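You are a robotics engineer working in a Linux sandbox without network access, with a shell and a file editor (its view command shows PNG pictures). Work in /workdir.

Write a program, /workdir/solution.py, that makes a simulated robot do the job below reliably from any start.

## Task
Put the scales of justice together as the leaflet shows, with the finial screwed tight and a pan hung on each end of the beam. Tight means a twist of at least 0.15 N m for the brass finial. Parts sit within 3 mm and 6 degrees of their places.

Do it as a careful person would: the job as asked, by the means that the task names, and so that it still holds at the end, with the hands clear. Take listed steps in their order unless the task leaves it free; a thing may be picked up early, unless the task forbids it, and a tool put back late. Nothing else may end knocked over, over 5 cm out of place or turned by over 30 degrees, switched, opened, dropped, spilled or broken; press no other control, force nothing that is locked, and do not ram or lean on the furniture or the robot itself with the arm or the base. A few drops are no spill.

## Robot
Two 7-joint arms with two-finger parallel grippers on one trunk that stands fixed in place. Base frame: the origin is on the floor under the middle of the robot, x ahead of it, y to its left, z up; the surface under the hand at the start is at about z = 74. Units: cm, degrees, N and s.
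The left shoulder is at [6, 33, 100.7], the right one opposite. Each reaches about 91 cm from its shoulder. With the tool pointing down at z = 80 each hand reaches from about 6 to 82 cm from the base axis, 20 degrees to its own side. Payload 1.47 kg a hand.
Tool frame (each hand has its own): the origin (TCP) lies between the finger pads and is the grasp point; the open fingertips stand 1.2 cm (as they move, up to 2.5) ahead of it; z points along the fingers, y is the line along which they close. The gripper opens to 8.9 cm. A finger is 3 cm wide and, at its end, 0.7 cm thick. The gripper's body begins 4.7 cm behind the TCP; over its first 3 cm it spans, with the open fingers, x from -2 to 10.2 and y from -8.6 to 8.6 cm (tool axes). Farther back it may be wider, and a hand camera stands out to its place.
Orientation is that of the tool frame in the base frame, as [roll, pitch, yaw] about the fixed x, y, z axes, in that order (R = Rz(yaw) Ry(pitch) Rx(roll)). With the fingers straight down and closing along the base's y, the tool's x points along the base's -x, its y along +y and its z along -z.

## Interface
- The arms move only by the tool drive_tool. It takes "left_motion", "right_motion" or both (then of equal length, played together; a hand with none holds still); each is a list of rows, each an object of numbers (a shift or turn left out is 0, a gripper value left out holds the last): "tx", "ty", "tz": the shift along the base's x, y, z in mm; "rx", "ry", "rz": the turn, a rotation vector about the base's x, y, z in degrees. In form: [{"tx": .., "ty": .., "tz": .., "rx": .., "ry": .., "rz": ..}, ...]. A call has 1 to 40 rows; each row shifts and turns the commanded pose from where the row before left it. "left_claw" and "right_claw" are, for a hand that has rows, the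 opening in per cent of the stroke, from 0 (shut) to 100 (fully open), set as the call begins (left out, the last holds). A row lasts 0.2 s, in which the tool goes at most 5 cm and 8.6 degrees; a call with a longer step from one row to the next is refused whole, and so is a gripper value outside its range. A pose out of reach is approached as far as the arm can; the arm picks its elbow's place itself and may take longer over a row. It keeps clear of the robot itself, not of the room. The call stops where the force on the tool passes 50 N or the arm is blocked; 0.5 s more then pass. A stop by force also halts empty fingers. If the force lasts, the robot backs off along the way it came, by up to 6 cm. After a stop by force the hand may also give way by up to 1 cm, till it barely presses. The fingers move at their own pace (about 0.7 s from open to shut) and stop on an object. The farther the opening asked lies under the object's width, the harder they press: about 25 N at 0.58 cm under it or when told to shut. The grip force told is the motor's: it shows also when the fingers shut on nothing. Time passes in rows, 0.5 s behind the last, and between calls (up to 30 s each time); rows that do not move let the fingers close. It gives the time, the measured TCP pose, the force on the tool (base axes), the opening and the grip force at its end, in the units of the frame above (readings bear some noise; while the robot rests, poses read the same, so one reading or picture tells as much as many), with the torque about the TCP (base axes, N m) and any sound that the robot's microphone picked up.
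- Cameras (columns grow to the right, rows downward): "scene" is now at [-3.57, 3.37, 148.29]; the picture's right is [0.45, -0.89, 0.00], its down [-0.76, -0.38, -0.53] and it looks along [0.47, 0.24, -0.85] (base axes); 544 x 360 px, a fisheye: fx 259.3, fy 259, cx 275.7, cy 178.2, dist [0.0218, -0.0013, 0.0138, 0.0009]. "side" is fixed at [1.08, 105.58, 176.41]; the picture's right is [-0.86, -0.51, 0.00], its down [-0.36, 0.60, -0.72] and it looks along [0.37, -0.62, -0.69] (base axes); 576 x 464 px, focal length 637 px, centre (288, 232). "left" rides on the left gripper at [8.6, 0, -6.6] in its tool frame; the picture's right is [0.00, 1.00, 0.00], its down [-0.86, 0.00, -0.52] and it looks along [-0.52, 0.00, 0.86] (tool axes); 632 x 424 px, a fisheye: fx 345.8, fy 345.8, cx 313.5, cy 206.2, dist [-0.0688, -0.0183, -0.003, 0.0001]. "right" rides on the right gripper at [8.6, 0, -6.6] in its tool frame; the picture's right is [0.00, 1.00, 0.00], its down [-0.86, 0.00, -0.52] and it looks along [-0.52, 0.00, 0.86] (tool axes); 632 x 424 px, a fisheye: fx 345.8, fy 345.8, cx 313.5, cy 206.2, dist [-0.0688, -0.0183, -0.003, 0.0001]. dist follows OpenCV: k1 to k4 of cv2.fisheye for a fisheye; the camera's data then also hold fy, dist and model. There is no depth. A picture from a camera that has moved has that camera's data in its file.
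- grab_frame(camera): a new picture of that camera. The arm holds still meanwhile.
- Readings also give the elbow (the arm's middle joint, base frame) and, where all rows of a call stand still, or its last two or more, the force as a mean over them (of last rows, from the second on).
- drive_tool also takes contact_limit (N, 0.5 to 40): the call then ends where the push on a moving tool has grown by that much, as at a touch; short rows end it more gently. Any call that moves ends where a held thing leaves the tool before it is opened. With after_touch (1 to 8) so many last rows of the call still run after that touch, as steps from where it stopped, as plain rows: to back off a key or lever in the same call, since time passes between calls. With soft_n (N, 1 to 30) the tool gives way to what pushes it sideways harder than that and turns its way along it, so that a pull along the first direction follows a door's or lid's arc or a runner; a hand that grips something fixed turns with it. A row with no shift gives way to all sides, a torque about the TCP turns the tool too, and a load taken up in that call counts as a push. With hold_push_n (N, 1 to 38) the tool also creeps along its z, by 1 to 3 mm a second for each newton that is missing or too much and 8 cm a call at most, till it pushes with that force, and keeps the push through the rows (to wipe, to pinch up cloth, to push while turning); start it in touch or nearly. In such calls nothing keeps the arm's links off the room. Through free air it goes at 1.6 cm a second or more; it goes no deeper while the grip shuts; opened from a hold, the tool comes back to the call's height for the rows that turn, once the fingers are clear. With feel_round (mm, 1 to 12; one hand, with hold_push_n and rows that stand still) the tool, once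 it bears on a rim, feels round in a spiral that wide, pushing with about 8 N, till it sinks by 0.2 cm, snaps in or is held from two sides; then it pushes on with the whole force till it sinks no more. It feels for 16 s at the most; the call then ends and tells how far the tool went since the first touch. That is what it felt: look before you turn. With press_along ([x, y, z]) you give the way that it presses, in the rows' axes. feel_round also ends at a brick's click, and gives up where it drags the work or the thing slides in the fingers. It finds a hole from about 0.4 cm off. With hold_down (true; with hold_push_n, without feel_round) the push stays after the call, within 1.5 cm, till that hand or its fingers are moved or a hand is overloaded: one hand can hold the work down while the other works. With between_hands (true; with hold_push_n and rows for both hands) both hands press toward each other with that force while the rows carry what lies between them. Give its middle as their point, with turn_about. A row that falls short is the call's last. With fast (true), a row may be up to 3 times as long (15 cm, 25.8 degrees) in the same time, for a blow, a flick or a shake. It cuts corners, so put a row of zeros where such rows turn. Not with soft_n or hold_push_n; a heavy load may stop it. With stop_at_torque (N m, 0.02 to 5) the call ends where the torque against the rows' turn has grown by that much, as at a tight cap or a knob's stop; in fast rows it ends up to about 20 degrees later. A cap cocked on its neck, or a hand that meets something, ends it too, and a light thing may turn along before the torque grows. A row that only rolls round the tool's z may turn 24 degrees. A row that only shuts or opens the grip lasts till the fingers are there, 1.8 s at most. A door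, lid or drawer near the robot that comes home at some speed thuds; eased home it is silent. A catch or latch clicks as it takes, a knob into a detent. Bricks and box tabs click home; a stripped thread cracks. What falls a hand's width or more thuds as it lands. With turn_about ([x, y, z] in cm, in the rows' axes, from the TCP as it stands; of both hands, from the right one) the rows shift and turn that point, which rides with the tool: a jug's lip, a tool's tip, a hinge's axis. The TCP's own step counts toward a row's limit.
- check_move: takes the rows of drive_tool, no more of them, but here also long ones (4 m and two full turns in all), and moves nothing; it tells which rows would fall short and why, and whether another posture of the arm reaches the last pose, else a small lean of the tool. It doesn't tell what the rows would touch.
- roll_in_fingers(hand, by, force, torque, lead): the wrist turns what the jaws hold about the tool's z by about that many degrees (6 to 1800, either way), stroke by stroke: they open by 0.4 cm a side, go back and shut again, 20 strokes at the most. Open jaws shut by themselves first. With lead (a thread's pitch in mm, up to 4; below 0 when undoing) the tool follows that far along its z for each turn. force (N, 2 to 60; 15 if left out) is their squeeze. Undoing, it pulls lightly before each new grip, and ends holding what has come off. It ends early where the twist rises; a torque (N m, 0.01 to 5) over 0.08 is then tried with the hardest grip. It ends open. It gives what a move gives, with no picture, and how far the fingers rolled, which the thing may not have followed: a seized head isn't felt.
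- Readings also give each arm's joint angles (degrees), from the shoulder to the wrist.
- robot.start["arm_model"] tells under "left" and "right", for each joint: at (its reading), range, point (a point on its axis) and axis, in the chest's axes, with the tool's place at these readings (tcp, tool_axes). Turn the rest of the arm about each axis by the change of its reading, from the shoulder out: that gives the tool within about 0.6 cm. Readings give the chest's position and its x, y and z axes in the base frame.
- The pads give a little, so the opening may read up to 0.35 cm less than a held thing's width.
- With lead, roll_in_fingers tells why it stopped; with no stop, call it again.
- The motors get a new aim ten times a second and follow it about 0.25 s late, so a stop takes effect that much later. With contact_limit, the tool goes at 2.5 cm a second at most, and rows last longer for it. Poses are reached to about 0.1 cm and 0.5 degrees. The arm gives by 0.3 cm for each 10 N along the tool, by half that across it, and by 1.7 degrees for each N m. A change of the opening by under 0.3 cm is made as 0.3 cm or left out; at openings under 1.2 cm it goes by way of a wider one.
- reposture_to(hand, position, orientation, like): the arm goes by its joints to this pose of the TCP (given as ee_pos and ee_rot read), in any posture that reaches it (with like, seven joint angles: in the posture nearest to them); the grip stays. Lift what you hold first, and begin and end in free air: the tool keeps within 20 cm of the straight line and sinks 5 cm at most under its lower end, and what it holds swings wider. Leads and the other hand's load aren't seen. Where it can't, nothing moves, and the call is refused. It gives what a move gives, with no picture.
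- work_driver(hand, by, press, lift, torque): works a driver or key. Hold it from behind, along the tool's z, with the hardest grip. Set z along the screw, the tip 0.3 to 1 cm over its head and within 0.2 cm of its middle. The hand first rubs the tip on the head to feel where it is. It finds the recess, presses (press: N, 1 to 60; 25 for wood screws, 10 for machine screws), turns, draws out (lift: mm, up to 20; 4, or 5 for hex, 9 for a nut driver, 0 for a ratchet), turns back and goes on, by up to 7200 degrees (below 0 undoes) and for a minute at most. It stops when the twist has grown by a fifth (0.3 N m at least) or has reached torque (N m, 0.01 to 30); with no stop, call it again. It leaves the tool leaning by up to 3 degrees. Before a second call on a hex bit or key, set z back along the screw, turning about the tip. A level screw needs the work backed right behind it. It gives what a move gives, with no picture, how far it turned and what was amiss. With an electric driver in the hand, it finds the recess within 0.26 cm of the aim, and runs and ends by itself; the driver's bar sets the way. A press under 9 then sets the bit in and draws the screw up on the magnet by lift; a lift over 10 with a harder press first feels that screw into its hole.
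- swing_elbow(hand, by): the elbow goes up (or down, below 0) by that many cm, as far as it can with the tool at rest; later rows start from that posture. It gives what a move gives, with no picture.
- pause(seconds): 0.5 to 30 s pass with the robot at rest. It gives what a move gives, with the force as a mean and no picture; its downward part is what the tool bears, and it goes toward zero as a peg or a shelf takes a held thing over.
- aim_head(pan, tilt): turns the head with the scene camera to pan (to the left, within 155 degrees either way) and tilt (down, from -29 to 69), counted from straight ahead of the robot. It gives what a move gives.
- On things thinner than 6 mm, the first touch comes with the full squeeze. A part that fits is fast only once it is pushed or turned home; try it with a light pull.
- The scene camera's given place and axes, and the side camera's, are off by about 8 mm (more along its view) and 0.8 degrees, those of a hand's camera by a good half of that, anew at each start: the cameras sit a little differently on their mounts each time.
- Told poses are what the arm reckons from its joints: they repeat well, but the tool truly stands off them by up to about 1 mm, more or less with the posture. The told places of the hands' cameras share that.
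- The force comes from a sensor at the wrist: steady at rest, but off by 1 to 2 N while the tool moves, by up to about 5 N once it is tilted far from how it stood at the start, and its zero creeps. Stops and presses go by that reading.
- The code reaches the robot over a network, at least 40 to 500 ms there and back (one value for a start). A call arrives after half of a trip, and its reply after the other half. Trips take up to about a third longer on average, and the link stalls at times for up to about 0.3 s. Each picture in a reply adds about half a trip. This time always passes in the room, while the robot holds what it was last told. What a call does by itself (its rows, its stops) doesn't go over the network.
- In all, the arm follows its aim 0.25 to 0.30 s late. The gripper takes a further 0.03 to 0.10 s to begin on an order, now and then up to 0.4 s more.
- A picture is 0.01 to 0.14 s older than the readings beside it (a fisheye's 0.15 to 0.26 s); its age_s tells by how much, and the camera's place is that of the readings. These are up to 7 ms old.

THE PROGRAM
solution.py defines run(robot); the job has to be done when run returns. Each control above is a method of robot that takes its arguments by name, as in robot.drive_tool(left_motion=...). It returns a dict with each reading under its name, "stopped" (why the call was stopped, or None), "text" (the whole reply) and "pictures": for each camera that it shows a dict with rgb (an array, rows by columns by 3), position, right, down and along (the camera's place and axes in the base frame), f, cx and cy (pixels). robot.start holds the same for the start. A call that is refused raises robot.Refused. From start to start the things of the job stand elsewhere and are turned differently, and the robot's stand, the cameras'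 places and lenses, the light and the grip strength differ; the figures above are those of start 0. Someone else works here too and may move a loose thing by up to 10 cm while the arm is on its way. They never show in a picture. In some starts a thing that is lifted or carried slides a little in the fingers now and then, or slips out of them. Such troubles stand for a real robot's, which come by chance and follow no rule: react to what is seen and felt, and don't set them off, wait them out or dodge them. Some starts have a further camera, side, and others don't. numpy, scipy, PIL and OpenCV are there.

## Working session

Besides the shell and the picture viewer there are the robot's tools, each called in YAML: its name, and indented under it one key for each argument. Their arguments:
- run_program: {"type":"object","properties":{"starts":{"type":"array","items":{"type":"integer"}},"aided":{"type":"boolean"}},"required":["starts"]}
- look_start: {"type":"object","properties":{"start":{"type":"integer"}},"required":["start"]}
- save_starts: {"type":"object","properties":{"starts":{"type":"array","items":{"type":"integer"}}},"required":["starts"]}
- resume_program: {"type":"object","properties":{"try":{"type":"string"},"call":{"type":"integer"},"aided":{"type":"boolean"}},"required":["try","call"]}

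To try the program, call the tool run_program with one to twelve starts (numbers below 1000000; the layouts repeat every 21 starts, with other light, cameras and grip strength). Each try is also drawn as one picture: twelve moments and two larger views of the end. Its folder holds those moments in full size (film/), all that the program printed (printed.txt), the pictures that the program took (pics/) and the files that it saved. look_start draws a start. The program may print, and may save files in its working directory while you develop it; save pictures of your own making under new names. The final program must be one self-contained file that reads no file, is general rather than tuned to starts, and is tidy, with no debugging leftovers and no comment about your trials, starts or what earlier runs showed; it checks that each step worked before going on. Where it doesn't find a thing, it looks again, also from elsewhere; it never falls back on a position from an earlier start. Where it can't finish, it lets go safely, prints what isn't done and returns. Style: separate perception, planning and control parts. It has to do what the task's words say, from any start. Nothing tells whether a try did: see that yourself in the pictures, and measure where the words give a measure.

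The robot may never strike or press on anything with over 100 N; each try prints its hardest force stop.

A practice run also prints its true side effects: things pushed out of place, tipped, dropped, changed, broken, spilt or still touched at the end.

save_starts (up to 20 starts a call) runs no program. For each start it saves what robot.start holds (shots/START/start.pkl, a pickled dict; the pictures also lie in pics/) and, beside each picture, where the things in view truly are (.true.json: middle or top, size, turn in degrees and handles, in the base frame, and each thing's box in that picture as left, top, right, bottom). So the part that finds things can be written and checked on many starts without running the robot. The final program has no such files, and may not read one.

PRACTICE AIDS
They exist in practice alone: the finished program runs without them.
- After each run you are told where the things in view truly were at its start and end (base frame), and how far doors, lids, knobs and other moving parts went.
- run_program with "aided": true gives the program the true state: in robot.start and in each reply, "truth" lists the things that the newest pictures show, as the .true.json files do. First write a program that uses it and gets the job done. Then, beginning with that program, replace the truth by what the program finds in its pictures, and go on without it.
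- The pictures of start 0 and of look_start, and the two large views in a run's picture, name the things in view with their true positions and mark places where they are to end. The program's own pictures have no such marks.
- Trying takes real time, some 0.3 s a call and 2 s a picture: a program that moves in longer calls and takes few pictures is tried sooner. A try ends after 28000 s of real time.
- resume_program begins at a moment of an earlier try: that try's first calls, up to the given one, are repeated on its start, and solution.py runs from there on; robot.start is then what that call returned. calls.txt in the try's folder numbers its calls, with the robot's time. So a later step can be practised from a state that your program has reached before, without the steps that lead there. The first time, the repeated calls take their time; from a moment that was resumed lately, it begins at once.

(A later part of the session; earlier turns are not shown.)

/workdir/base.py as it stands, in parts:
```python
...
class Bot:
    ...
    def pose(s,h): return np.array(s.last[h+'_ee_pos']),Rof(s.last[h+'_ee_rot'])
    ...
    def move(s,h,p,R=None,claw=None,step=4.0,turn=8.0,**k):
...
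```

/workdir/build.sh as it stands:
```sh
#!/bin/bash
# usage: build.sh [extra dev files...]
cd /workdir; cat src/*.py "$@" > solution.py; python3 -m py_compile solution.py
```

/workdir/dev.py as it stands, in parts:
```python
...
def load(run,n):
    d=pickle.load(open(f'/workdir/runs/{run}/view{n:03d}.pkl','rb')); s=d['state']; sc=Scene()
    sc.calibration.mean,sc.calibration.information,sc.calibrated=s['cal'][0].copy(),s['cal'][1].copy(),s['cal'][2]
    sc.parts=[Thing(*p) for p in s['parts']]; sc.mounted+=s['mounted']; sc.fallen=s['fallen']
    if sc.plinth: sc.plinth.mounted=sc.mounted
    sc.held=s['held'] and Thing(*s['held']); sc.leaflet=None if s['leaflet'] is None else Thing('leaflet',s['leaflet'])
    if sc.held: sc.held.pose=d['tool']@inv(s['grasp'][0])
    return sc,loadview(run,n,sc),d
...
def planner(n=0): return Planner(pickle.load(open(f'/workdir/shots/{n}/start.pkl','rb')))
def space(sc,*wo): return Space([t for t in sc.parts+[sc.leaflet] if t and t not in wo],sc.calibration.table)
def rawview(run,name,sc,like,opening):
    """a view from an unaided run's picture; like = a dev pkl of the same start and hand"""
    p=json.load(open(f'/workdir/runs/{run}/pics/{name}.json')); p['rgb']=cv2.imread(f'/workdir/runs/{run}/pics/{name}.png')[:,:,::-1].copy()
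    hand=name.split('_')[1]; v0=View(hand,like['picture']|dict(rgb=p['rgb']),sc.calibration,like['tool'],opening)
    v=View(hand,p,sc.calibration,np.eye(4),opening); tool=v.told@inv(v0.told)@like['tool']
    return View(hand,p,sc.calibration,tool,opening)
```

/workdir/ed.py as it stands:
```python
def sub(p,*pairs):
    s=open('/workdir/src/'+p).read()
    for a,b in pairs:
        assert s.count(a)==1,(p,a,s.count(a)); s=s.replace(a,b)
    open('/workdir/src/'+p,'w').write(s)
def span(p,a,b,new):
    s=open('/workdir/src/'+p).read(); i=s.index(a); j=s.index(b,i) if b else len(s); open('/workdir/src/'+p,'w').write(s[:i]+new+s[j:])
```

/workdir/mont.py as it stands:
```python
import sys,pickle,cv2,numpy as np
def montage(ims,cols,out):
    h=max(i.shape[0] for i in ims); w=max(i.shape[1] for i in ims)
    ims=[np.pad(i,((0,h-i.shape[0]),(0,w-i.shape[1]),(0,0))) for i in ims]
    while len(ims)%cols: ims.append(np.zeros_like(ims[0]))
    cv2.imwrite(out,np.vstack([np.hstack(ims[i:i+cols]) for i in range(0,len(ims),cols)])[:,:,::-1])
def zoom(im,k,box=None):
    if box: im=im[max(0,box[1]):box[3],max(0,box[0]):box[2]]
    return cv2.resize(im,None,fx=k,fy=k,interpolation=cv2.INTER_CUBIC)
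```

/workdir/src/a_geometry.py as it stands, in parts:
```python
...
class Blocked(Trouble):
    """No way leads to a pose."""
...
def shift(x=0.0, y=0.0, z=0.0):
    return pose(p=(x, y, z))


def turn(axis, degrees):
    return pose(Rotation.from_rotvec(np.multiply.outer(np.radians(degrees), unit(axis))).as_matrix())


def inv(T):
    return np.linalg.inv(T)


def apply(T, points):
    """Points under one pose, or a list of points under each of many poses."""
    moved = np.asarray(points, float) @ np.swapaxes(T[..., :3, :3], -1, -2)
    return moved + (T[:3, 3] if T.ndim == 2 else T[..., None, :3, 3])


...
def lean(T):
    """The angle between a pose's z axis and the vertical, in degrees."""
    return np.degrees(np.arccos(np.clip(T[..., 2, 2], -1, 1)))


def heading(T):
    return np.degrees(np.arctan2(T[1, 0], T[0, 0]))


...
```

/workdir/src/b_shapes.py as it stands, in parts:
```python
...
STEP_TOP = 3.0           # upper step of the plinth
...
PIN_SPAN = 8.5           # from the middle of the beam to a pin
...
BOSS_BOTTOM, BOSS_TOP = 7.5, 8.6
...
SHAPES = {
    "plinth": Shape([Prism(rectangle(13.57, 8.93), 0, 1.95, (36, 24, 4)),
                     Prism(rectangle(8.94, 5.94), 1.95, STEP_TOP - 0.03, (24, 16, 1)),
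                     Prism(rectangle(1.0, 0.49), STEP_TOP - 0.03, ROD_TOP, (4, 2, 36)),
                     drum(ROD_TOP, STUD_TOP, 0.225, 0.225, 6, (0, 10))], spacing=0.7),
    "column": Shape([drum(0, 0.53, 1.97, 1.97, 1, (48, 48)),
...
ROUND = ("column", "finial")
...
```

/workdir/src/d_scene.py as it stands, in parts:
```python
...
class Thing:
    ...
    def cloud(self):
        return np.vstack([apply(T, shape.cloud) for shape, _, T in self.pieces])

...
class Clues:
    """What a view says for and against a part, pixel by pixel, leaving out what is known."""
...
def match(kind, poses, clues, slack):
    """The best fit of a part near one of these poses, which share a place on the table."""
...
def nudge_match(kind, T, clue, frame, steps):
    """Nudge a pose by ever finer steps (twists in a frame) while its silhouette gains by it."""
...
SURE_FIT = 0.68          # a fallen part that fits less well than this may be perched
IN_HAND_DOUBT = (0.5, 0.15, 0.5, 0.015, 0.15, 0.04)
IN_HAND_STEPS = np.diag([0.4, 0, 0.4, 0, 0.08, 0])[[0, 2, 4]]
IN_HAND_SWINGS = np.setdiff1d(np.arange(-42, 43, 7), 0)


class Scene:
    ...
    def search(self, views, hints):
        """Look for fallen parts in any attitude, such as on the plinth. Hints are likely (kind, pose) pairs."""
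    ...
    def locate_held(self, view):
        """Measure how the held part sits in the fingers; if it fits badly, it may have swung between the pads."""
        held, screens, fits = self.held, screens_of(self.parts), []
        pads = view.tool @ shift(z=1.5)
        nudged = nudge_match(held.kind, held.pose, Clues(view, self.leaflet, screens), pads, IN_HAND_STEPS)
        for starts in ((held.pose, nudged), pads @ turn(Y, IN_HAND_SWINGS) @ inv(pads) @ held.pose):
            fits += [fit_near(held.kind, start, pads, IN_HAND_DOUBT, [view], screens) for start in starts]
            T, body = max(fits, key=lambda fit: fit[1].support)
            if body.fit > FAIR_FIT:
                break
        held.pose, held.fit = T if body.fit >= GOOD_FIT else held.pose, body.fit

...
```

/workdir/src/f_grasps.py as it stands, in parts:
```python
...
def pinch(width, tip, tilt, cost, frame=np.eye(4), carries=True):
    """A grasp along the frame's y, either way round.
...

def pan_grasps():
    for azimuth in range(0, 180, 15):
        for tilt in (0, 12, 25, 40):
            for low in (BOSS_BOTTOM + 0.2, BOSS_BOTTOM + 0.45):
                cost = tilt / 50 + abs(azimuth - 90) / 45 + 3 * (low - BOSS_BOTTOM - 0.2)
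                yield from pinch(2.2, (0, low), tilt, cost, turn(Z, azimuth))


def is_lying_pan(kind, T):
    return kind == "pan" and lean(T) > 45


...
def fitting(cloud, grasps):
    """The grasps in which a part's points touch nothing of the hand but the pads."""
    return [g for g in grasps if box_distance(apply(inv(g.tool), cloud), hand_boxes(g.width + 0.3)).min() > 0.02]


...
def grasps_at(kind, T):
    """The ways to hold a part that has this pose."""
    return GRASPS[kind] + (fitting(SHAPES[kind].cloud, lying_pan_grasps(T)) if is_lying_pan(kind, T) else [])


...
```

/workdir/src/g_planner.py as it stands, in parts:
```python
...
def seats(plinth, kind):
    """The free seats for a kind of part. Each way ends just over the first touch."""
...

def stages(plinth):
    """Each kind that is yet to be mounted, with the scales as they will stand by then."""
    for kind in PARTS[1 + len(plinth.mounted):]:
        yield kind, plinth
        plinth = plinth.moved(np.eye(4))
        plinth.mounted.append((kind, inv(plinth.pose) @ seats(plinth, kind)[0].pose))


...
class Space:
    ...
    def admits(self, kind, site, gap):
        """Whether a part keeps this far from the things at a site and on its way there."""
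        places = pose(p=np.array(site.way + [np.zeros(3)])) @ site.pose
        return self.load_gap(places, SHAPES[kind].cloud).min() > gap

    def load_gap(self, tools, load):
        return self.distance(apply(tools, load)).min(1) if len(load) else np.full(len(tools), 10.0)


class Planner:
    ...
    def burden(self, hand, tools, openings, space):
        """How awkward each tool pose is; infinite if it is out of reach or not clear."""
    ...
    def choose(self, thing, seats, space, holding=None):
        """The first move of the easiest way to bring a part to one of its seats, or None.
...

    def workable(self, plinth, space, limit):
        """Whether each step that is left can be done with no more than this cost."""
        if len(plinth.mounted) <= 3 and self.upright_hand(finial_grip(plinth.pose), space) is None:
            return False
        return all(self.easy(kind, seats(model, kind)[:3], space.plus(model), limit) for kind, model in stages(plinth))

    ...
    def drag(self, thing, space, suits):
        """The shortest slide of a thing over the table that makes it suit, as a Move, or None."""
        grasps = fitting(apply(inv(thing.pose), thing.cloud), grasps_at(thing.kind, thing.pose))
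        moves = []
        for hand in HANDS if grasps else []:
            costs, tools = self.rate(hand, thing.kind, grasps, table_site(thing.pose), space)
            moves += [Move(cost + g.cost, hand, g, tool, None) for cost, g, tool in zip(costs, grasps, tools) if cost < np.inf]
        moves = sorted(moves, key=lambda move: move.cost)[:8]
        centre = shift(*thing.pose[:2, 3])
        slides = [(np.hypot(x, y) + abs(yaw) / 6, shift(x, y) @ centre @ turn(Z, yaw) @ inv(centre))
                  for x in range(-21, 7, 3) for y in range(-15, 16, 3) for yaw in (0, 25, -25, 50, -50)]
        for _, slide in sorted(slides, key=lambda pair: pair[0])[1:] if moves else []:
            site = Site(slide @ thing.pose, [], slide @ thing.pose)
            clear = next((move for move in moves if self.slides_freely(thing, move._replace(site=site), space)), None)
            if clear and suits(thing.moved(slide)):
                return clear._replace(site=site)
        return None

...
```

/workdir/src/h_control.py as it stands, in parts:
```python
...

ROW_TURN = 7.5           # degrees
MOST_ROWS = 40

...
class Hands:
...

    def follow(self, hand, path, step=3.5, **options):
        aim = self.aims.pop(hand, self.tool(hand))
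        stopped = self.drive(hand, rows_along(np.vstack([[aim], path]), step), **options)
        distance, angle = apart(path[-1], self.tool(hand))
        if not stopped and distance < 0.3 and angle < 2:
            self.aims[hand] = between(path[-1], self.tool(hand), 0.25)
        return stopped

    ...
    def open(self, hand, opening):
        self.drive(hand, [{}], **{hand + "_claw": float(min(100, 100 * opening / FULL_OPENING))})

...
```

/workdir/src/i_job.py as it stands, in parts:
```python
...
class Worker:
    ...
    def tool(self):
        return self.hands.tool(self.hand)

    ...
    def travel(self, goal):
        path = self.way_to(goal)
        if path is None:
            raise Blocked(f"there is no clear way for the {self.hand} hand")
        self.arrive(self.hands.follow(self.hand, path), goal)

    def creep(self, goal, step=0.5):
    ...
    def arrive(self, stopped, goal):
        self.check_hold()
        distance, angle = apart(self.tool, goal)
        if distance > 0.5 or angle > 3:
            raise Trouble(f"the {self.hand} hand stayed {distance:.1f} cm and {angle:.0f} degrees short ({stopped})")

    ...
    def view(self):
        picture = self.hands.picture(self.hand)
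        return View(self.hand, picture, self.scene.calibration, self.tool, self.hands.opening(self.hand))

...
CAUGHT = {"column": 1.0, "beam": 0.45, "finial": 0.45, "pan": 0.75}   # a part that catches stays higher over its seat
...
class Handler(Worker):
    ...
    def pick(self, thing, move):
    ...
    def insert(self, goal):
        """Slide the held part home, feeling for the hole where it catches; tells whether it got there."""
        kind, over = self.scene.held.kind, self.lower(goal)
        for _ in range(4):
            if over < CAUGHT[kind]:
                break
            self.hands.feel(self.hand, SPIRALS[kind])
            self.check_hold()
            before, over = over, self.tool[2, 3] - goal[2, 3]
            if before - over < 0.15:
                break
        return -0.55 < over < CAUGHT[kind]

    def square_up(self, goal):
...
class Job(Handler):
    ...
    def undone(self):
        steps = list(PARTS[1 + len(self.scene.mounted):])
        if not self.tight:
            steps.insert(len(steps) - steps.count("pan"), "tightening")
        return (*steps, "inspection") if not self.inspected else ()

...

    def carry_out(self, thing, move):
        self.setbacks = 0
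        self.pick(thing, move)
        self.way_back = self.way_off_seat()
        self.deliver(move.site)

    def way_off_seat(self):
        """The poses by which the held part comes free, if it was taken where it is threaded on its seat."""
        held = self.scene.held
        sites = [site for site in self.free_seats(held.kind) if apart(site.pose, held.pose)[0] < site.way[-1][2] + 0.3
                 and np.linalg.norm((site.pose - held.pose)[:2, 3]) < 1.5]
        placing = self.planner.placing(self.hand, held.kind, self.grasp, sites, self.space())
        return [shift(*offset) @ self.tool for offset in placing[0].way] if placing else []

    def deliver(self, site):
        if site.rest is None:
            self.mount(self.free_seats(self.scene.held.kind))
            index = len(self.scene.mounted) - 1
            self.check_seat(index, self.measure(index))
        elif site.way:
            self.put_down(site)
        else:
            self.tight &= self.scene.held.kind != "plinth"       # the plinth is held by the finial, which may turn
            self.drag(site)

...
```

```bash
cd /workdir && cat > t3.py <<'E'
import glob,re,numpy as np,os
np.set_printoptions(precision=2,suppress=True,linewidth=200)
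for f in sorted(glob.glob('runs/0[2-9]*/out.txt')):
    if int(f[5:8])<23: continue
    L=open(f).read().split('\n')
    for i,l in enumerate(L):
        m=re.match(r'  lower .* (\w+) over ([\d.-]+)',l)
        if m and 'feel_round' in L[i+1]:
            pos=lambda c:np.array(eval(re.search(r'p(\[.*?\])',c.split('->')[1]).group(1)))
            j=i+1
            while 'feel_round' in L[j+1]: j+=1
            prev=[x for x in L[:i] if x.startswith('   #')][-2]
            res=[x for x in L[j:] if not x.startswith('  ')][0]
            print(f[5:16],m.group(1),m.group(2),j-i,'drift',np.linalg.norm((pos(L[j])-pos(prev))[:2]).round(2),'sank',(pos(L[i-1])-pos(L[j]))[2].round(2),res)
E
python3 t3.py | sort -k2,2 -s
cat > t2.py <<'E'
import os; os.environ['OMP_NUM_THREADS']='1'
from dev import *
import dev,re
def P(T): return '%s yaw %.1f lean %.1f'%(T[:3,3].round(2),heading(T),lean(T))
if sys.argv[1]=='new':
    dev.IN_HAND_DOUBT=(0.5,0.1,0.5,0.08,0.15,0.04); dev.IN_HAND_STEPS=np.diag([0.4,0,0.4,0.06,0.08,0])[[0,2,3,4]]
sc,v,d=load('029_start78',28); g=d['state']['grasp'][0]
for name,o in (('301_left',2.1),('305_left',2.1),('309_left',2.1),('313_left',2.1)):
    w=rawview('028_start78',name,sc,d,o)
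    sc.held.pose=w.tool@inv(g); sc.locate_held(w); g=inv(sc.held.pose)@w.tool
    print(name,'pan',P(sc.held.pose),'boss in tool',apply(inv(g),8*Z).round(2),round(sc.held.fit,2))
E=[]
for f in sorted(glob.glob('runs/02[6-9]*/out.txt')):
    L=open(f).read().split('\n'); run=f.split('/')[1]
    for i,l in enumerate(L):
        if l.startswith('  view') and L[i+1].startswith('  locate_held'):
            n=int(l.split()[1]); d=pickle.load(open(f'runs/{run}/view{n:03d}.pkl','rb'))
            if d['state']['held'][0]!='pan' or not d['truth']: continue
            sc,v,d=load(run,n); sc.locate_held(v)
            t=min([t for t in d['truth'] if 'pan' in t['name']],key=lambda t:np.linalg.norm(sc.held.middle-t['centre']))
            if t['tilt']>20: continue
            E.append([*(sc.held.middle-t['centre']),lean(sc.held.pose)-t['tilt'],(heading(sc.held.pose)-t['yaw']+90)%180-90,sc.held.fit])
            if np.abs(E[-1][:2]).max()>0.25 or abs(E[-1][4])>3.5: print(run,n,np.round(E[-1],2))
E=np.array(E); print(len(E),'rms',np.sqrt((E**2).mean(0)),'mean',E.mean(0))
E
(python3 t2.py old > /tmp/a.txt 2>&1 &); python3 t2.py new; sleep 15; cat /tmp/a.txt
```

```text
024_start33 beam 0.68 1 drift 0.06 sank 0.42 the beam sits 0.4 mm and 0.5 degrees from its place
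024_start35 beam 0.85 1 drift 0.11 sank 0.67 the beam sits 1.2 mm and 0.4 degrees from its place
024_start37 beam 1.10 1 drift 0.12 sank 0.9 the beam sits 1.3 mm and 0.5 degrees from its place
024_start44 beam 2.49 1 drift 0.07 sank 2.25 the beam sits 1.9 mm and 0.4 degrees from its place
025_start33 beam 0.47 1 drift 0.08 sank 0.26 the beam sits 0.7 mm and 0.2 degrees from its place
025_start35 beam 2.54 1 drift 0.12 sank 2.35 the beam sits 0.9 mm and 0.2 degrees from its place
025_start39 beam 2.46 1 drift 0.05 sank 2.27 the beam sits 0.6 mm and 0.2 degrees from its place
025_start46 beam 2.59 1 drift 0.18 sank 2.38 the beam sits 0.7 mm and 0.4 degrees from its place
025_start53 beam 1.13 1 drift 0.17 sank 0.91 the beam sits 0.9 mm and 0.2 degrees from its place
026_start33 beam 0.79 1 drift 0.08 sank 0.51 the beam sits 0.5 mm and 0.1 degrees from its place
026_start55 beam 2.36 1 drift 0.1 sank 2.28 the beam sits 0.6 mm and 0.2 degrees from its place
026_start56 beam 1.14 1 drift 0.12 sank 0.88 the beam sits 0.8 mm and 0.2 degrees from its place
026_start60 beam 0.85 1 drift 0.17 sank 0.72 the beam sits 1.3 mm and 0.4 degrees from its place
026_start61 beam 1.03 1 drift 0.17 sank 0.87 the beam sits 1.6 mm and 0.3 degrees from its place
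026_start62 beam 1.01 1 drift 0.29 sank 0.9 the beam sits 1.1 mm and 0.6 degrees from its place
027_start65 beam 0.93 1 drift 0.31 sank 0.87 the beam sits 1.0 mm and 0.1 degrees from its place
027_start67 beam 1.12 1 drift 0.2 sank 0.91 the beam sits 1.2 mm and 0.3 degrees from its place
027_start68 beam 2.40 1 drift 0.07 sank 2.3 the beam sits 1.0 mm and 0.4 degrees from its place
027_start69 beam 0.80 1 drift 0.04 sank 0.69 the beam sits 0.6 mm and 0.1 degrees from its place
027_start73 beam 2.37 1 drift 0.15 sank 2.3 the beam sits 0.7 mm and 0.2 degrees from its place
027_start74 beam 0.61 1 drift 0.13 sank 0.34 the beam sits 1.8 mm and 0.3 degrees from its place
025_start35 column 11.55 1 drift 0.31 sank 6.95 the column has left the fingers
025_start46 column 1.24 1 drift 0.67 sank 0.98 the column sits 2.5 mm and 0.4 degrees from its place
026_start55 column 3.90 1 drift 0.48 sank 3.71 the column sits 1.3 mm and 0.4 degrees from its place
026_start58 column 8.25 1 drift 0.2 sank 3.73 the column has left the fingers
026_start62 column 1.54 1 drift 0.09 sank 1.52 the column sits 1.0 mm and 0.4 degrees from its place
027_start66 column 4.43 1 drift 0.14 sank 4.27 the column sits 1.8 mm and 0.3 degrees from its place
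027_start72 column 4.13 1 drift 0.16 sank 4.06 the column sits 1.2 mm and 0.4 degrees from its place
024_start38 finial 0.81 1 drift 0.22 sank 0.88 the finial sits 1.6 mm and 0.3 degrees from its place
024_start41 finial 0.80 1 drift 0.28 sank 0.77 the finial sits 0.5 mm and 0.3 degrees from its place
024_start43 finial 0.83 1 drift 0.06 sank 0.86 the finial sits 0.1 mm and 0.1 degrees from its place
024_start45 finial 0.83 1 drift 0.06 sank 0.83 the finial sits 0.3 mm and 0.2 degrees from its place
025_start33 finial 0.80 1 drift 0.04 sank 0.78 the finial sits 0.5 mm and 0.2 degrees from its place
025_start51 finial 0.80 1 drift 0.1 sank 0.81 the finial sits 0.6 mm and 0.2 degrees from its place
026_start56 finial 0.74 1 drift 0.14 sank 0.73 the finial sits 0.7 mm and 0.2 degrees from its place
027_start64 finial 0.81 1 drift 0.1 sank 0.94 the finial sits 0.3 mm and 0.2 degrees from its place
027_start65 finial 0.95 1 drift 0.06 sank 0.91 the finial sits 0.4 mm and 0.2 degrees from its place
027_start69 finial 0.88 1 drift 0.11 sank 0.88 the finial sits 0.1 mm and 0.4 degrees from its place
024_start38 pan 1.18 1 drift 0.2 sank 1.29 the pan sits 1.1 mm and 1.1 degrees from its place
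024_start38 pan 1.32 1 drift 0.23 sank 1.31 the pan is not seen in its place
024_start43 pan 1.05 1 drift 0.57 sank 1.2 the pan sits 2.6 mm and 1.4 degrees from its place
026_start35 pan 1.49 1 drift 0.24 sank 1.26 the pan sits 1.8 mm and 0.8 degrees from its place
026_start56 pan 1.61 1 drift 0.57 sank 1.28 the pan sits 3.0 mm and 0.6 degrees from its place
026_start57 pan 1.58 1 drift 0.27 sank 1.25 the pan sits 0.9 mm and 0.5 degrees from its place
026_start61 pan 1.40 1 drift 0.16 sank 1.17 the pan sits 0.3 mm and 1.7 degrees from its place
026_start61 pan 0.76 1 drift 0.14 sank 0.54 the pan sits 1.6 mm and 1.3 degrees from its place
027_start65 pan 1.62 1 drift 0.23 sank 1.2 the pan sits 2.4 mm and 2.3 degrees from its place
027_start69 pan 0.84 1 drift 0.21 sank 0.51 the pan sits 1.2 mm and 1.5 degrees from its place
301_left pan [81.08 13.43 83.95] yaw -12.7 lean 6.8 boss in tool [0.3  0.08 2.57] 0.87
305_left pan [79.73  7.67 84.32] yaw -8.7 lean 7.5 boss in tool [0.3  0.08 2.58] 0.88
309_left pan [77.22  9.54 84.13] yaw -15.6 lean 6.1 boss in tool [0.31 0.07 2.56] 0.83
313_left pan [77.53  9.61 83.5 ] yaw -15.6 lean 5.5 boss in tool [0.33 0.07 2.54] 0.81
026_start35 95 [ -0.17  -0.07  -0.    -0.15 -15.38   0.85]
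029_start78 24 [-0.03 -0.26 -0.26 -0.53  0.99  0.73]
029_start78 29 [-0.05 -0.01  0.05 -0.15  7.19  0.73]
029_start78 30 [-0.04 -0.05  0.01  0.21  6.5   0.73]
029_start78 31 [-0.05 -0.02  0.04  0.31  7.18  0.7 ]
194 rms [0.068 0.077 0.147 0.594 1.548 0.857] mean [ 0.001 -0.002  0.098 -0.092  0.086  0.855]
301_left pan [81.72 14.05 84.  ] yaw -35.0 lean 1.5 boss in tool [0.39 0.04 2.5 ] 0.42
305_left pan [79.76  7.68 84.31] yaw -6.3 lean 7.2 boss in tool [0.12 0.43 2.48] 0.51
309_left pan [77.2   9.58 84.17] yaw -15.7 lean 3.4 boss in tool [0.57 0.29 2.61] 0.61
313_left pan [77.52  9.64 83.48] yaw -16.1 lean 3.2 boss in tool [0.53 0.27 2.63] 0.65
026_start35 95 [ -0.18  -0.07   0.    -0.17 -14.37   0.84]
026_start57 83 [-0.22 -0.27  0.05 -4.92  7.79  0.51]
029_start78 24 [-0.03 -0.25 -0.25 -0.53  0.99  0.74]
029_start78 29 [-0.05 -0.01  0.05 -0.14  7.12  0.72]
029_start78 30 [-0.04 -0.06  0.02  0.19  6.59  0.74]
029_start78 31 [-0.05 -0.02  0.04  0.32  7.22  0.69]
194 rms [0.071 0.079 0.147 0.713 1.611 0.855] mean [-0.    -0.003  0.098 -0.13   0.105  0.852]
```

```bash
cd /workdir && mkdir -p /tmp/src028 && cp src/*.py /tmp/src028/ && python3 - <<'E'
from ed import *
span('f_grasps.py','def pan_grasps():','def is_lying_pan','''def pan_grasps():
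    """By the boss. Pads that meet the stays let the pan twist and lean, which will only do for dragging."""
    for azimuth in range(0, 180, 15):
        on_boss = abs(azimuth - 90) <= 45
        for tilt in (0, 12, 25, 40):
            for low in (BOSS_BOTTOM + 0.2, BOSS_BOTTOM + 0.45):
                cost = tilt / 50 + abs(azimuth - 90) / 45 + 3 * (low - BOSS_BOTTOM - 0.2)
                yield from pinch(2.2 if on_boss else 2.35, (0, low), tilt, cost, turn(Z, azimuth), on_boss)


''')
sub('d_scene.py',
('''IN_HAND_DOUBT = (0.5, 0.15, 0.5, 0.015, 0.15, 0.04)
IN_HAND_STEPS = np.diag([0.4, 0, 0.4, 0, 0.08, 0])[[0, 2, 4]]
IN_HAND_SWINGS = np.setdiff1d(np.arange(-42, 43, 7), 0)
''','''
# A held part may slide over the pads and swing between them; a pan, with its low boss, may also lean sideways.
IN_HAND_DOUBT = dict.fromkeys(SHAPES, (0.5, 0.15, 0.5, 0.015, 0.15, 0.04)) | {"pan": (0.5, 0.1, 0.5, 0.08, 0.15, 0.04)}
IN_HAND_STEPS = np.diag([0.4, 0, 0.4, 0.06, 0.08, 0])[[0, 2, 4, 3]]
IN_HAND_SWINGS = np.setdiff1d(np.arange(-42, 43, 7), 0)
'''),
('''        pads = view.tool @ shift(z=1.5)
        nudged = nudge_match(held.kind, held.pose, Clues(view, self.leaflet, screens), pads, IN_HAND_STEPS)
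''','''        pads, steps = view.tool @ shift(z=1.5), IN_HAND_STEPS[:3 + (held.kind == "pan")]
        nudged = nudge_match(held.kind, held.pose, Clues(view, self.leaflet, screens), pads, steps)
'''),
('pads, IN_HAND_DOUBT, [view]','pads, IN_HAND_DOUBT[held.kind], [view]'))
sub('g_planner.py',
('''def stages(plinth):''','''def threaded(thing, seat):
    """Whether a part is at a seat or part of the way on to it. A pan may hang anywhere on the beam's arm."""
    x, y, z = apply(inv(seat.pose), thing.pose[:3, 3])
    return np.hypot(max(x, -x - PIN_SPAN * (thing.kind == "pan"), 0), y) < 3 and -2 < z < seat.way[-1][2] + 0.3


def stages(plinth):'''),
('''    def workable(self, plinth, space, limit):''','''    def way_off(self, thing, move, seats, space):
        """The offsets, last to first, by which a part comes free of the seats that it is threaded on, or None."""
        for seat in seats:
            aside = (seat.pose - thing.pose)[:3, 3] * (1, 1, 0)
            way = pose(p=np.array([offset + aside * offset[:2].any() for offset in seat.way]))
            burdens = self.burden(move.hand, way @ move.tool, np.full(len(way), move.grasp.width), space)
            if np.isfinite(burdens).all() and space.load_gap(way[:1], thing.cloud).min() > 0.5:
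                return way
        return None

    def workable(self, plinth, space, limit):'''),
('''        grasps = fitting(apply(inv(thing.pose), thing.cloud), grasps_at(thing.kind, thing.pose))
''','''        if thing.cloud[:, 2].min() > space.table + STEP_TOP - 0.5:
            return None
        grasps = fitting(apply(inv(thing.pose), thing.cloud), grasps_at(thing.kind, thing.pose))
'''))
span('i_job.py','    def carry_out(self, thing, move):','    def deliver(self, site):','''    def carry_out(self, thing, move):
        self.setbacks = 0
        way = self.way_off_seat(thing, move)
        self.pick(thing, move)
        self.way_back = [offset @ self.tool for offset in way]
        self.deliver(move.site)

    def way_off_seat(self, thing, move):
        """How a part has to be drawn off the scales so that it does not pull them over."""
        sites = seats(self.scene.plinth, thing.kind) if thing.kind == self.undone()[0] else []
        sites = [site for site in sites if threaded(thing, site)]
        way = self.planner.way_off(thing, move, sites, self.space(thing)) if sites else []
        if way is None:
            self.intent = move.hand, move.tool
            raise Blocked(f"the {thing.kind} cannot be drawn off the scales that way")
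        return way

''')
sub('i_job.py',
('''        return -0.55 < over < CAUGHT[kind]
''','''        beside_pin = kind == "pan" and np.linalg.norm((self.tool - goal)[:2, 3]) > 0.75
        return -0.55 < over < CAUGHT[kind] and not beside_pin
'''),
('''        self.arrive(self.hands.follow(self.hand, path), goal)
''','''        rolls = self.scene.held and self.scene.held.kind in ROUND
        self.arrive(self.hands.follow(self.hand, path, GENTLE if rolls else BRISK), goal)
'''))
sub('h_control.py',
('''ROW_TURN = 7.5           # degrees
''','''BRISK = 3.5              # cm in a row
GENTLE = 1.5             # for a round part, which would roll on if it fell
ROW_TURN = 7.5           # degrees
'''),
('path, step=3.5, **options','path, step=BRISK, **options'))
E
./build.sh log.py; cat > t.py <<'E'
import os; os.environ['OMP_NUM_THREADS']='1'
from dev import *
P=planner(0)
sc,v,d=load('029_start78',36); pan=[p for p in sc.parts if p.kind=='pan'][0]; T0=pan.pose.copy()
for dx,dy in ((0,0),(-1.4,0),(-1.5,0.5),(-3,0),(1,0.3)):
    S=seats(sc.plinth,'pan'); pan.pose=S[0].pose@shift(dx,dy)@turn(Z,-7); sp=space(sc,pan)
    m=P.choose(pan,[s for s in S if space(sc,pan,sc.plinth).admits('pan',s,0.8)],sp)
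    th=[s for s in S if threaded(pan,s)]
    w=m and P.way_off(pan,m,th,sp)
    print(dx,dy,len(th),m and (round(m.cost,1),m.hand,round(180-lean(m.tool)),m.site.rest is None),None if w is None else (w[:,:3,3]@S[0].pose[:3,:3]).round(1).tolist())
E
python3 t.py; cat pans.py | head -30
```

```text
0 0 3 None None
-1.4 0 3 None None
-1.5 0.5 3 None None
-3 0 3 None None
1 0.3 3 None None
import sys; args=sys.argv; sys.argv=['x']; __name__='m'
exec(open('/workdir/mock.py').read())
def scenario(n,seed,verbose=False):
    global print
    job=MJob(n,seed=seed,verbose=verbose); sc=job.scene; rng=job.rng
    pl=[p for p in sc.hidden if p.kind=='plinth'][0]; pl.mounted=sc.mounted; sc.hidden=[pl]
    bare=Space([sc.leaflet],74)
    if not job.planner.workable(pl,bare,6):
        mv=job.planner.drag(pl,bare,lambda m:job.planner.workable(m,bare,3.5)); pl.pose=mv.site.pose
    for k in('column','beam','finial','pan'):
        s=seats(pl,k); sc.mounted.append((k,inv(pl.pose)@s[rng.integers(len(s))].pose))
    job.tight=True; sc.survey([]); t=Thing('pan',np.eye(4))
    while True:
        a=rng.uniform(0,7); r=rng.uniform(6,22); att=RESTS['pan'][1+rng.integers(4)][0]
        t.pose=shift(*(pl.middle[:2]+r*np.array([np.cos(a),np.sin(a)])),74)@turn(Z,rng.uniform(0,360))@resting('pan',att)
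        if job.valid(t) and t.middle[0]<min(pl.middle[0]+12,80): break
    sc.hidden.append(t); p0=pl.pose.copy(); at=t.middle.round(0); yaw=heading(t.pose)
    t0=time.time(); print=lambda *a: None if ' sits ' in str(a[0]) else job.note(*a)
    try: job.work()
    except Exception: job.note(traceback.format_exc())
    print=_print
    from itertools import groupby
    _print(n,seed,'plinth',p0[:2,3].round(0),'pan',at[:2],'%.0fs picks %d plinth moved %.0f'%(time.time()-t0,job.picks,apart(p0,sc.plinth.pose)[0]),'|',' | '.join(m.strip()+('' if c==1 else ' x%d'%c) for m,c in [(m,len(list(g))) for m,g in groupby(job.notes)])[:600],flush=True)
for n,seed in eval(args[1]): scenario(n,seed,len(args)>2)
```

```bash
cd /workdir && sed -i 's/T0=pan.pose.copy()/sc.plinth.pose=shift(-6)@sc.plinth.pose/' t.py && python3 t.py && (timeout 500 python3 mock.py "[15,18,5,7,0]" "seed=6,drops=2,moves=2" > /tmp/m1.txt 2>&1 &) ; cd /workdir; timeout 500 python3 mock.py "[1,2,3,4,6,8,9,10]" "seed=6,drops=2,moves=2" > /tmp/m2.txt 2>&1; sleep 20; cat /tmp/m1.txt /tmp/m2.txt | sed 's/{.*}//; s/\[[^]]*\]//g; s/ has left the fingers//g; s/the //g' | cut -c1-330
```

```text
0 0 3 (np.float64(7.8), 'left', 12, True) [[2.3, 5.9, 2.6], [2.3, -0.0, 2.6], [0.0, 0.0, 2.6], [0.0, 0.0, 2.0]]
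-1.4 0 3 (np.float64(8.0), 'left', 12, True) [[3.7, 5.9, 2.6], [3.7, -0.0, 2.6], [1.4, -0.0, 2.6], [1.4, -0.0, 2.0]]
-1.5 0.5 3 (np.float64(8.1), 'left', 12, True) [[3.8, 5.4, 2.6], [3.8, -0.5, 2.6], [1.5, -0.5, 2.6], [1.5, -0.5, 2.0]]
-3 0 3 (np.float64(7.8), 'left', 12, True) [[5.3, 5.9, 2.6], [5.3, -0.0, 2.6], [3.0, -0.0, 2.6], [3.0, -0.0, 2.0]]
1 0.3 3 (np.float64(7.8), 'left', 12, True) [[1.3, 5.6, 2.6], [1.3, -0.3, 2.6], [-1.0, -0.3, 2.6], [-1.0, -0.3, 2.0]]
15  60s picks 9 | FALLS finial  lean 0 | finial | MOVED pan  | pan has moved | MOVED pan  | pan has moved | The scales are put together.
18  37s picks 12 | FALLS column  lean 0 | column | MOVED column  | column has moved | FALLS beam  lean 90 | beam | MOVED beam  | beam has moved | The scales are put together.
5  34s picks 9 | MOVED plinth  | plinth has moved | MOVED column  | column has moved | FALLS finial  lean 0 | finial | The scales are put together.
7  48s picks 13 | MOVED beam  | beam has moved | MOVED finial  | finial has moved | FALLS pan  lean 107 | pan | FALLS pan  lean 107 | pan | The scales are put together.
0  24s picks 9 | MOVED column  | column has moved | MOVED beam  | beam has moved | FALLS finial  lean 90 | finial | The scales are put together.
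1  47s picks 11 | FALLS column  lean 92 | column | FALLS column  lean 92 | column | MOVED beam  | beam has moved | MOVED finial  | finial has moved | The scales are put together.
2  24s picks 7 | MOVED column  | column has moved | MOVED column  | column has moved | The scales are put together.
3  43s picks 12 | MOVED column  | column has moved | MOVED column  | column has moved | FALLS column  lean 180 | column | FALLS column  lean 0 | column | The scales are put together.
4  24s picks 8 | MOVED column  | column has moved | MOVED column  | column has moved | The scales are put together.
6  31s picks 9 | MOVED column  | column has moved | MOVED column  | column has moved | FALLS finial  lean 0 | finial | The scales are put together.
8  24s picks 7 | MOVED beam  | beam has moved | MOVED finial  | finial has moved | The scales are put together.
9  54s picks 12 | FALLS column  lean 92 | column | MOVED column  | column has moved | FALLS column  lean 92 | column | The scales are put together.
10  40s picks 12 | MOVED beam  | beam has moved | MOVED beam  | beam has moved | FALLS beam  lean 121 | beam | HAND HITS -1.00 creep/straight | FALLS beam  lean 121 | beam | The scales are put together.
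```

```bash
cd /workdir && python3 - <<'E'
from ed import *
sub('g_planner.py',('offset + aside * offset[:2].any() for','offset + aside * (np.hypot(*offset[:2]) > 1) for'))
E
./build.sh log.py; python3 t.py; grep -n -B6 -A3 "HAND HITS" mock.py; sed -n '$p' mock.py; timeout 300 python3 mock.py "[10]" "seed=6,drops=2,moves=2,verbose=True" | grep -B14 -A3 "HITS" | cut -c1-200 | head -50
```

```text
0 0 3 (np.float64(7.8), 'left', 12, True) [[2.3, 5.9, 2.6], [2.3, -0.0, 2.6], [0.0, 0.0, 2.6], [0.0, 0.0, 2.0]]
-1.4 0 3 (np.float64(8.0), 'left', 12, True) [[3.7, 5.9, 2.6], [3.7, -0.0, 2.6], [0.0, 0.0, 2.6], [0.0, 0.0, 2.0]]
-1.5 0.5 3 (np.float64(8.1), 'left', 12, True) [[3.8, 5.4, 2.6], [3.8, -0.5, 2.6], [0.0, 0.0, 2.6], [0.0, 0.0, 2.0]]
-3 0 3 (np.float64(7.8), 'left', 12, True) [[5.3, 5.9, 2.6], [5.3, -0.0, 2.6], [0.0, 0.0, 2.6], [0.0, 0.0, 2.0]]
1 0.3 3 (np.float64(7.8), 'left', 12, True) [[1.3, 5.6, 2.6], [1.3, -0.3, 2.6], [0.0, 0.0, 2.6], [0.0, 0.0, 2.0]]
15-    def follow(s,h,path,step=3.5,**o):
16-        job=s.job; arm=job.planner.arms[h]
17-        pts=np.vstack([line(a,b) for a,b in zip([s.T[h]]+list(path),path)])
18-        drop=None
19-        if job.scene.held and len(path)>6 and job.drops>0 and job.rng.random()<job.pdrop: drop=job.rng.integers(2,len(pts))
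20-        near=job.space().hand_gap(pts,s.W[h]).min()
21:        if near<-0.05: job.note('  HAND HITS %.2f %s'%(near,traceback.extract_stack()[-3].name+'/'+traceback.extract_stack()[-2].name))
22-        for i,T in enumerate(pts):
23-            J=arm.follow(T[None],s.J[h])
24-            if J is None: J=arm.follow(np.array([T,T,T]),s.J[h]) 
    for n in eval(a[1]): trial(n,**eval('dict(%s)'%(a[2] if len(a)>2 else '')))
  pick column left cost 4.9 tilt 12 w 3.2 [ 61.8 -13.8  85.4] -> seat [66.7 11.3 77. ] lean 0
  MOVED beam [81.5 -8.1 75.2]
  pick beam right cost 8.5 tilt 30 w 1.9 [ 73.3 -11.8  77.1] -> seat [66.7 11.3 88. ] lean 0
the beam has moved
  MOVED beam [ 81.3 -17.1  75.2]
  pick beam right cost 1.0 tilt 20 w 0.4 [ 79.1 -16.6  77.6] -> table [78.5 -8.1 74. ] lean 0
the beam has moved
  pick beam right cost 1.0 tilt 20 w 0.4 [ 78.8 -25.6  77.6] -> table [ 78.3 -17.1  74. ] lean 0
  pick beam right cost 8.8 tilt 30 w 1.9 [ 78.3 -17.2  77.1] -> seat [66.7 11.3 88. ] lean 0
  FALLS beam [ 74.6 -20.8  74.7] lean 121
the beam has left the fingers
  pick beam right cost 1.4 tilt 0 w 1.1 [ 72.4 -23.7  76.8] -> table [ 73.6 -20.3  75.4] lean 121
  pick beam right cost 11.2 tilt 31 w 0.9 [ 70.5 -22.8  77.2] -> table [46.  -3.1 75.3] lean 48
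  HAND HITS -1.00 creep/straight
  FALLS beam [45.8  3.2 74.7] lean 121
the beam has left the fingers
  pick beam left cost 11.2 tilt 31 w 0.9 [42.3  4.2 77.2] -> table [46.5  8.8 75.3] lean 48
  pick beam left cost 5.0 tilt 0 w 1.9 [46.   8.  76.7] -> seat [66.7 11.3 88. ] lean 0
  pick finial left cost 7.9 tilt 30 w 2.5 [61.5 24.1 77.1] -> seat [66.7 11.3 89.4] lean 0
  pick pan left cost 4.8 tilt 0 w 2.2 [66.6 37.2 84.2] -> seat [66.3 19.8 81.4] lean 0
  pick pan right cost 5.4 tilt 12 w 2.2 [ 59.6 -23.7  84.1] -> seat [67.1  2.8 81.4] lean 0
The scales are put together.
10 {'seed': 6, 'drops': 2, 'moves': 2, 'verbose': True} 40s picks 12 | MOVED beam [81.5 -8.1 75.2] | the beam has moved | MOVED beam [ 81.3 -17.1  75.2] | the beam has moved | FALLS beam [ 74.6 -20.8 
```

```bash
cd /workdir && ./build.sh log.py && grep -c "way_off\|GENTLE" solution.py
```

```text
6
```

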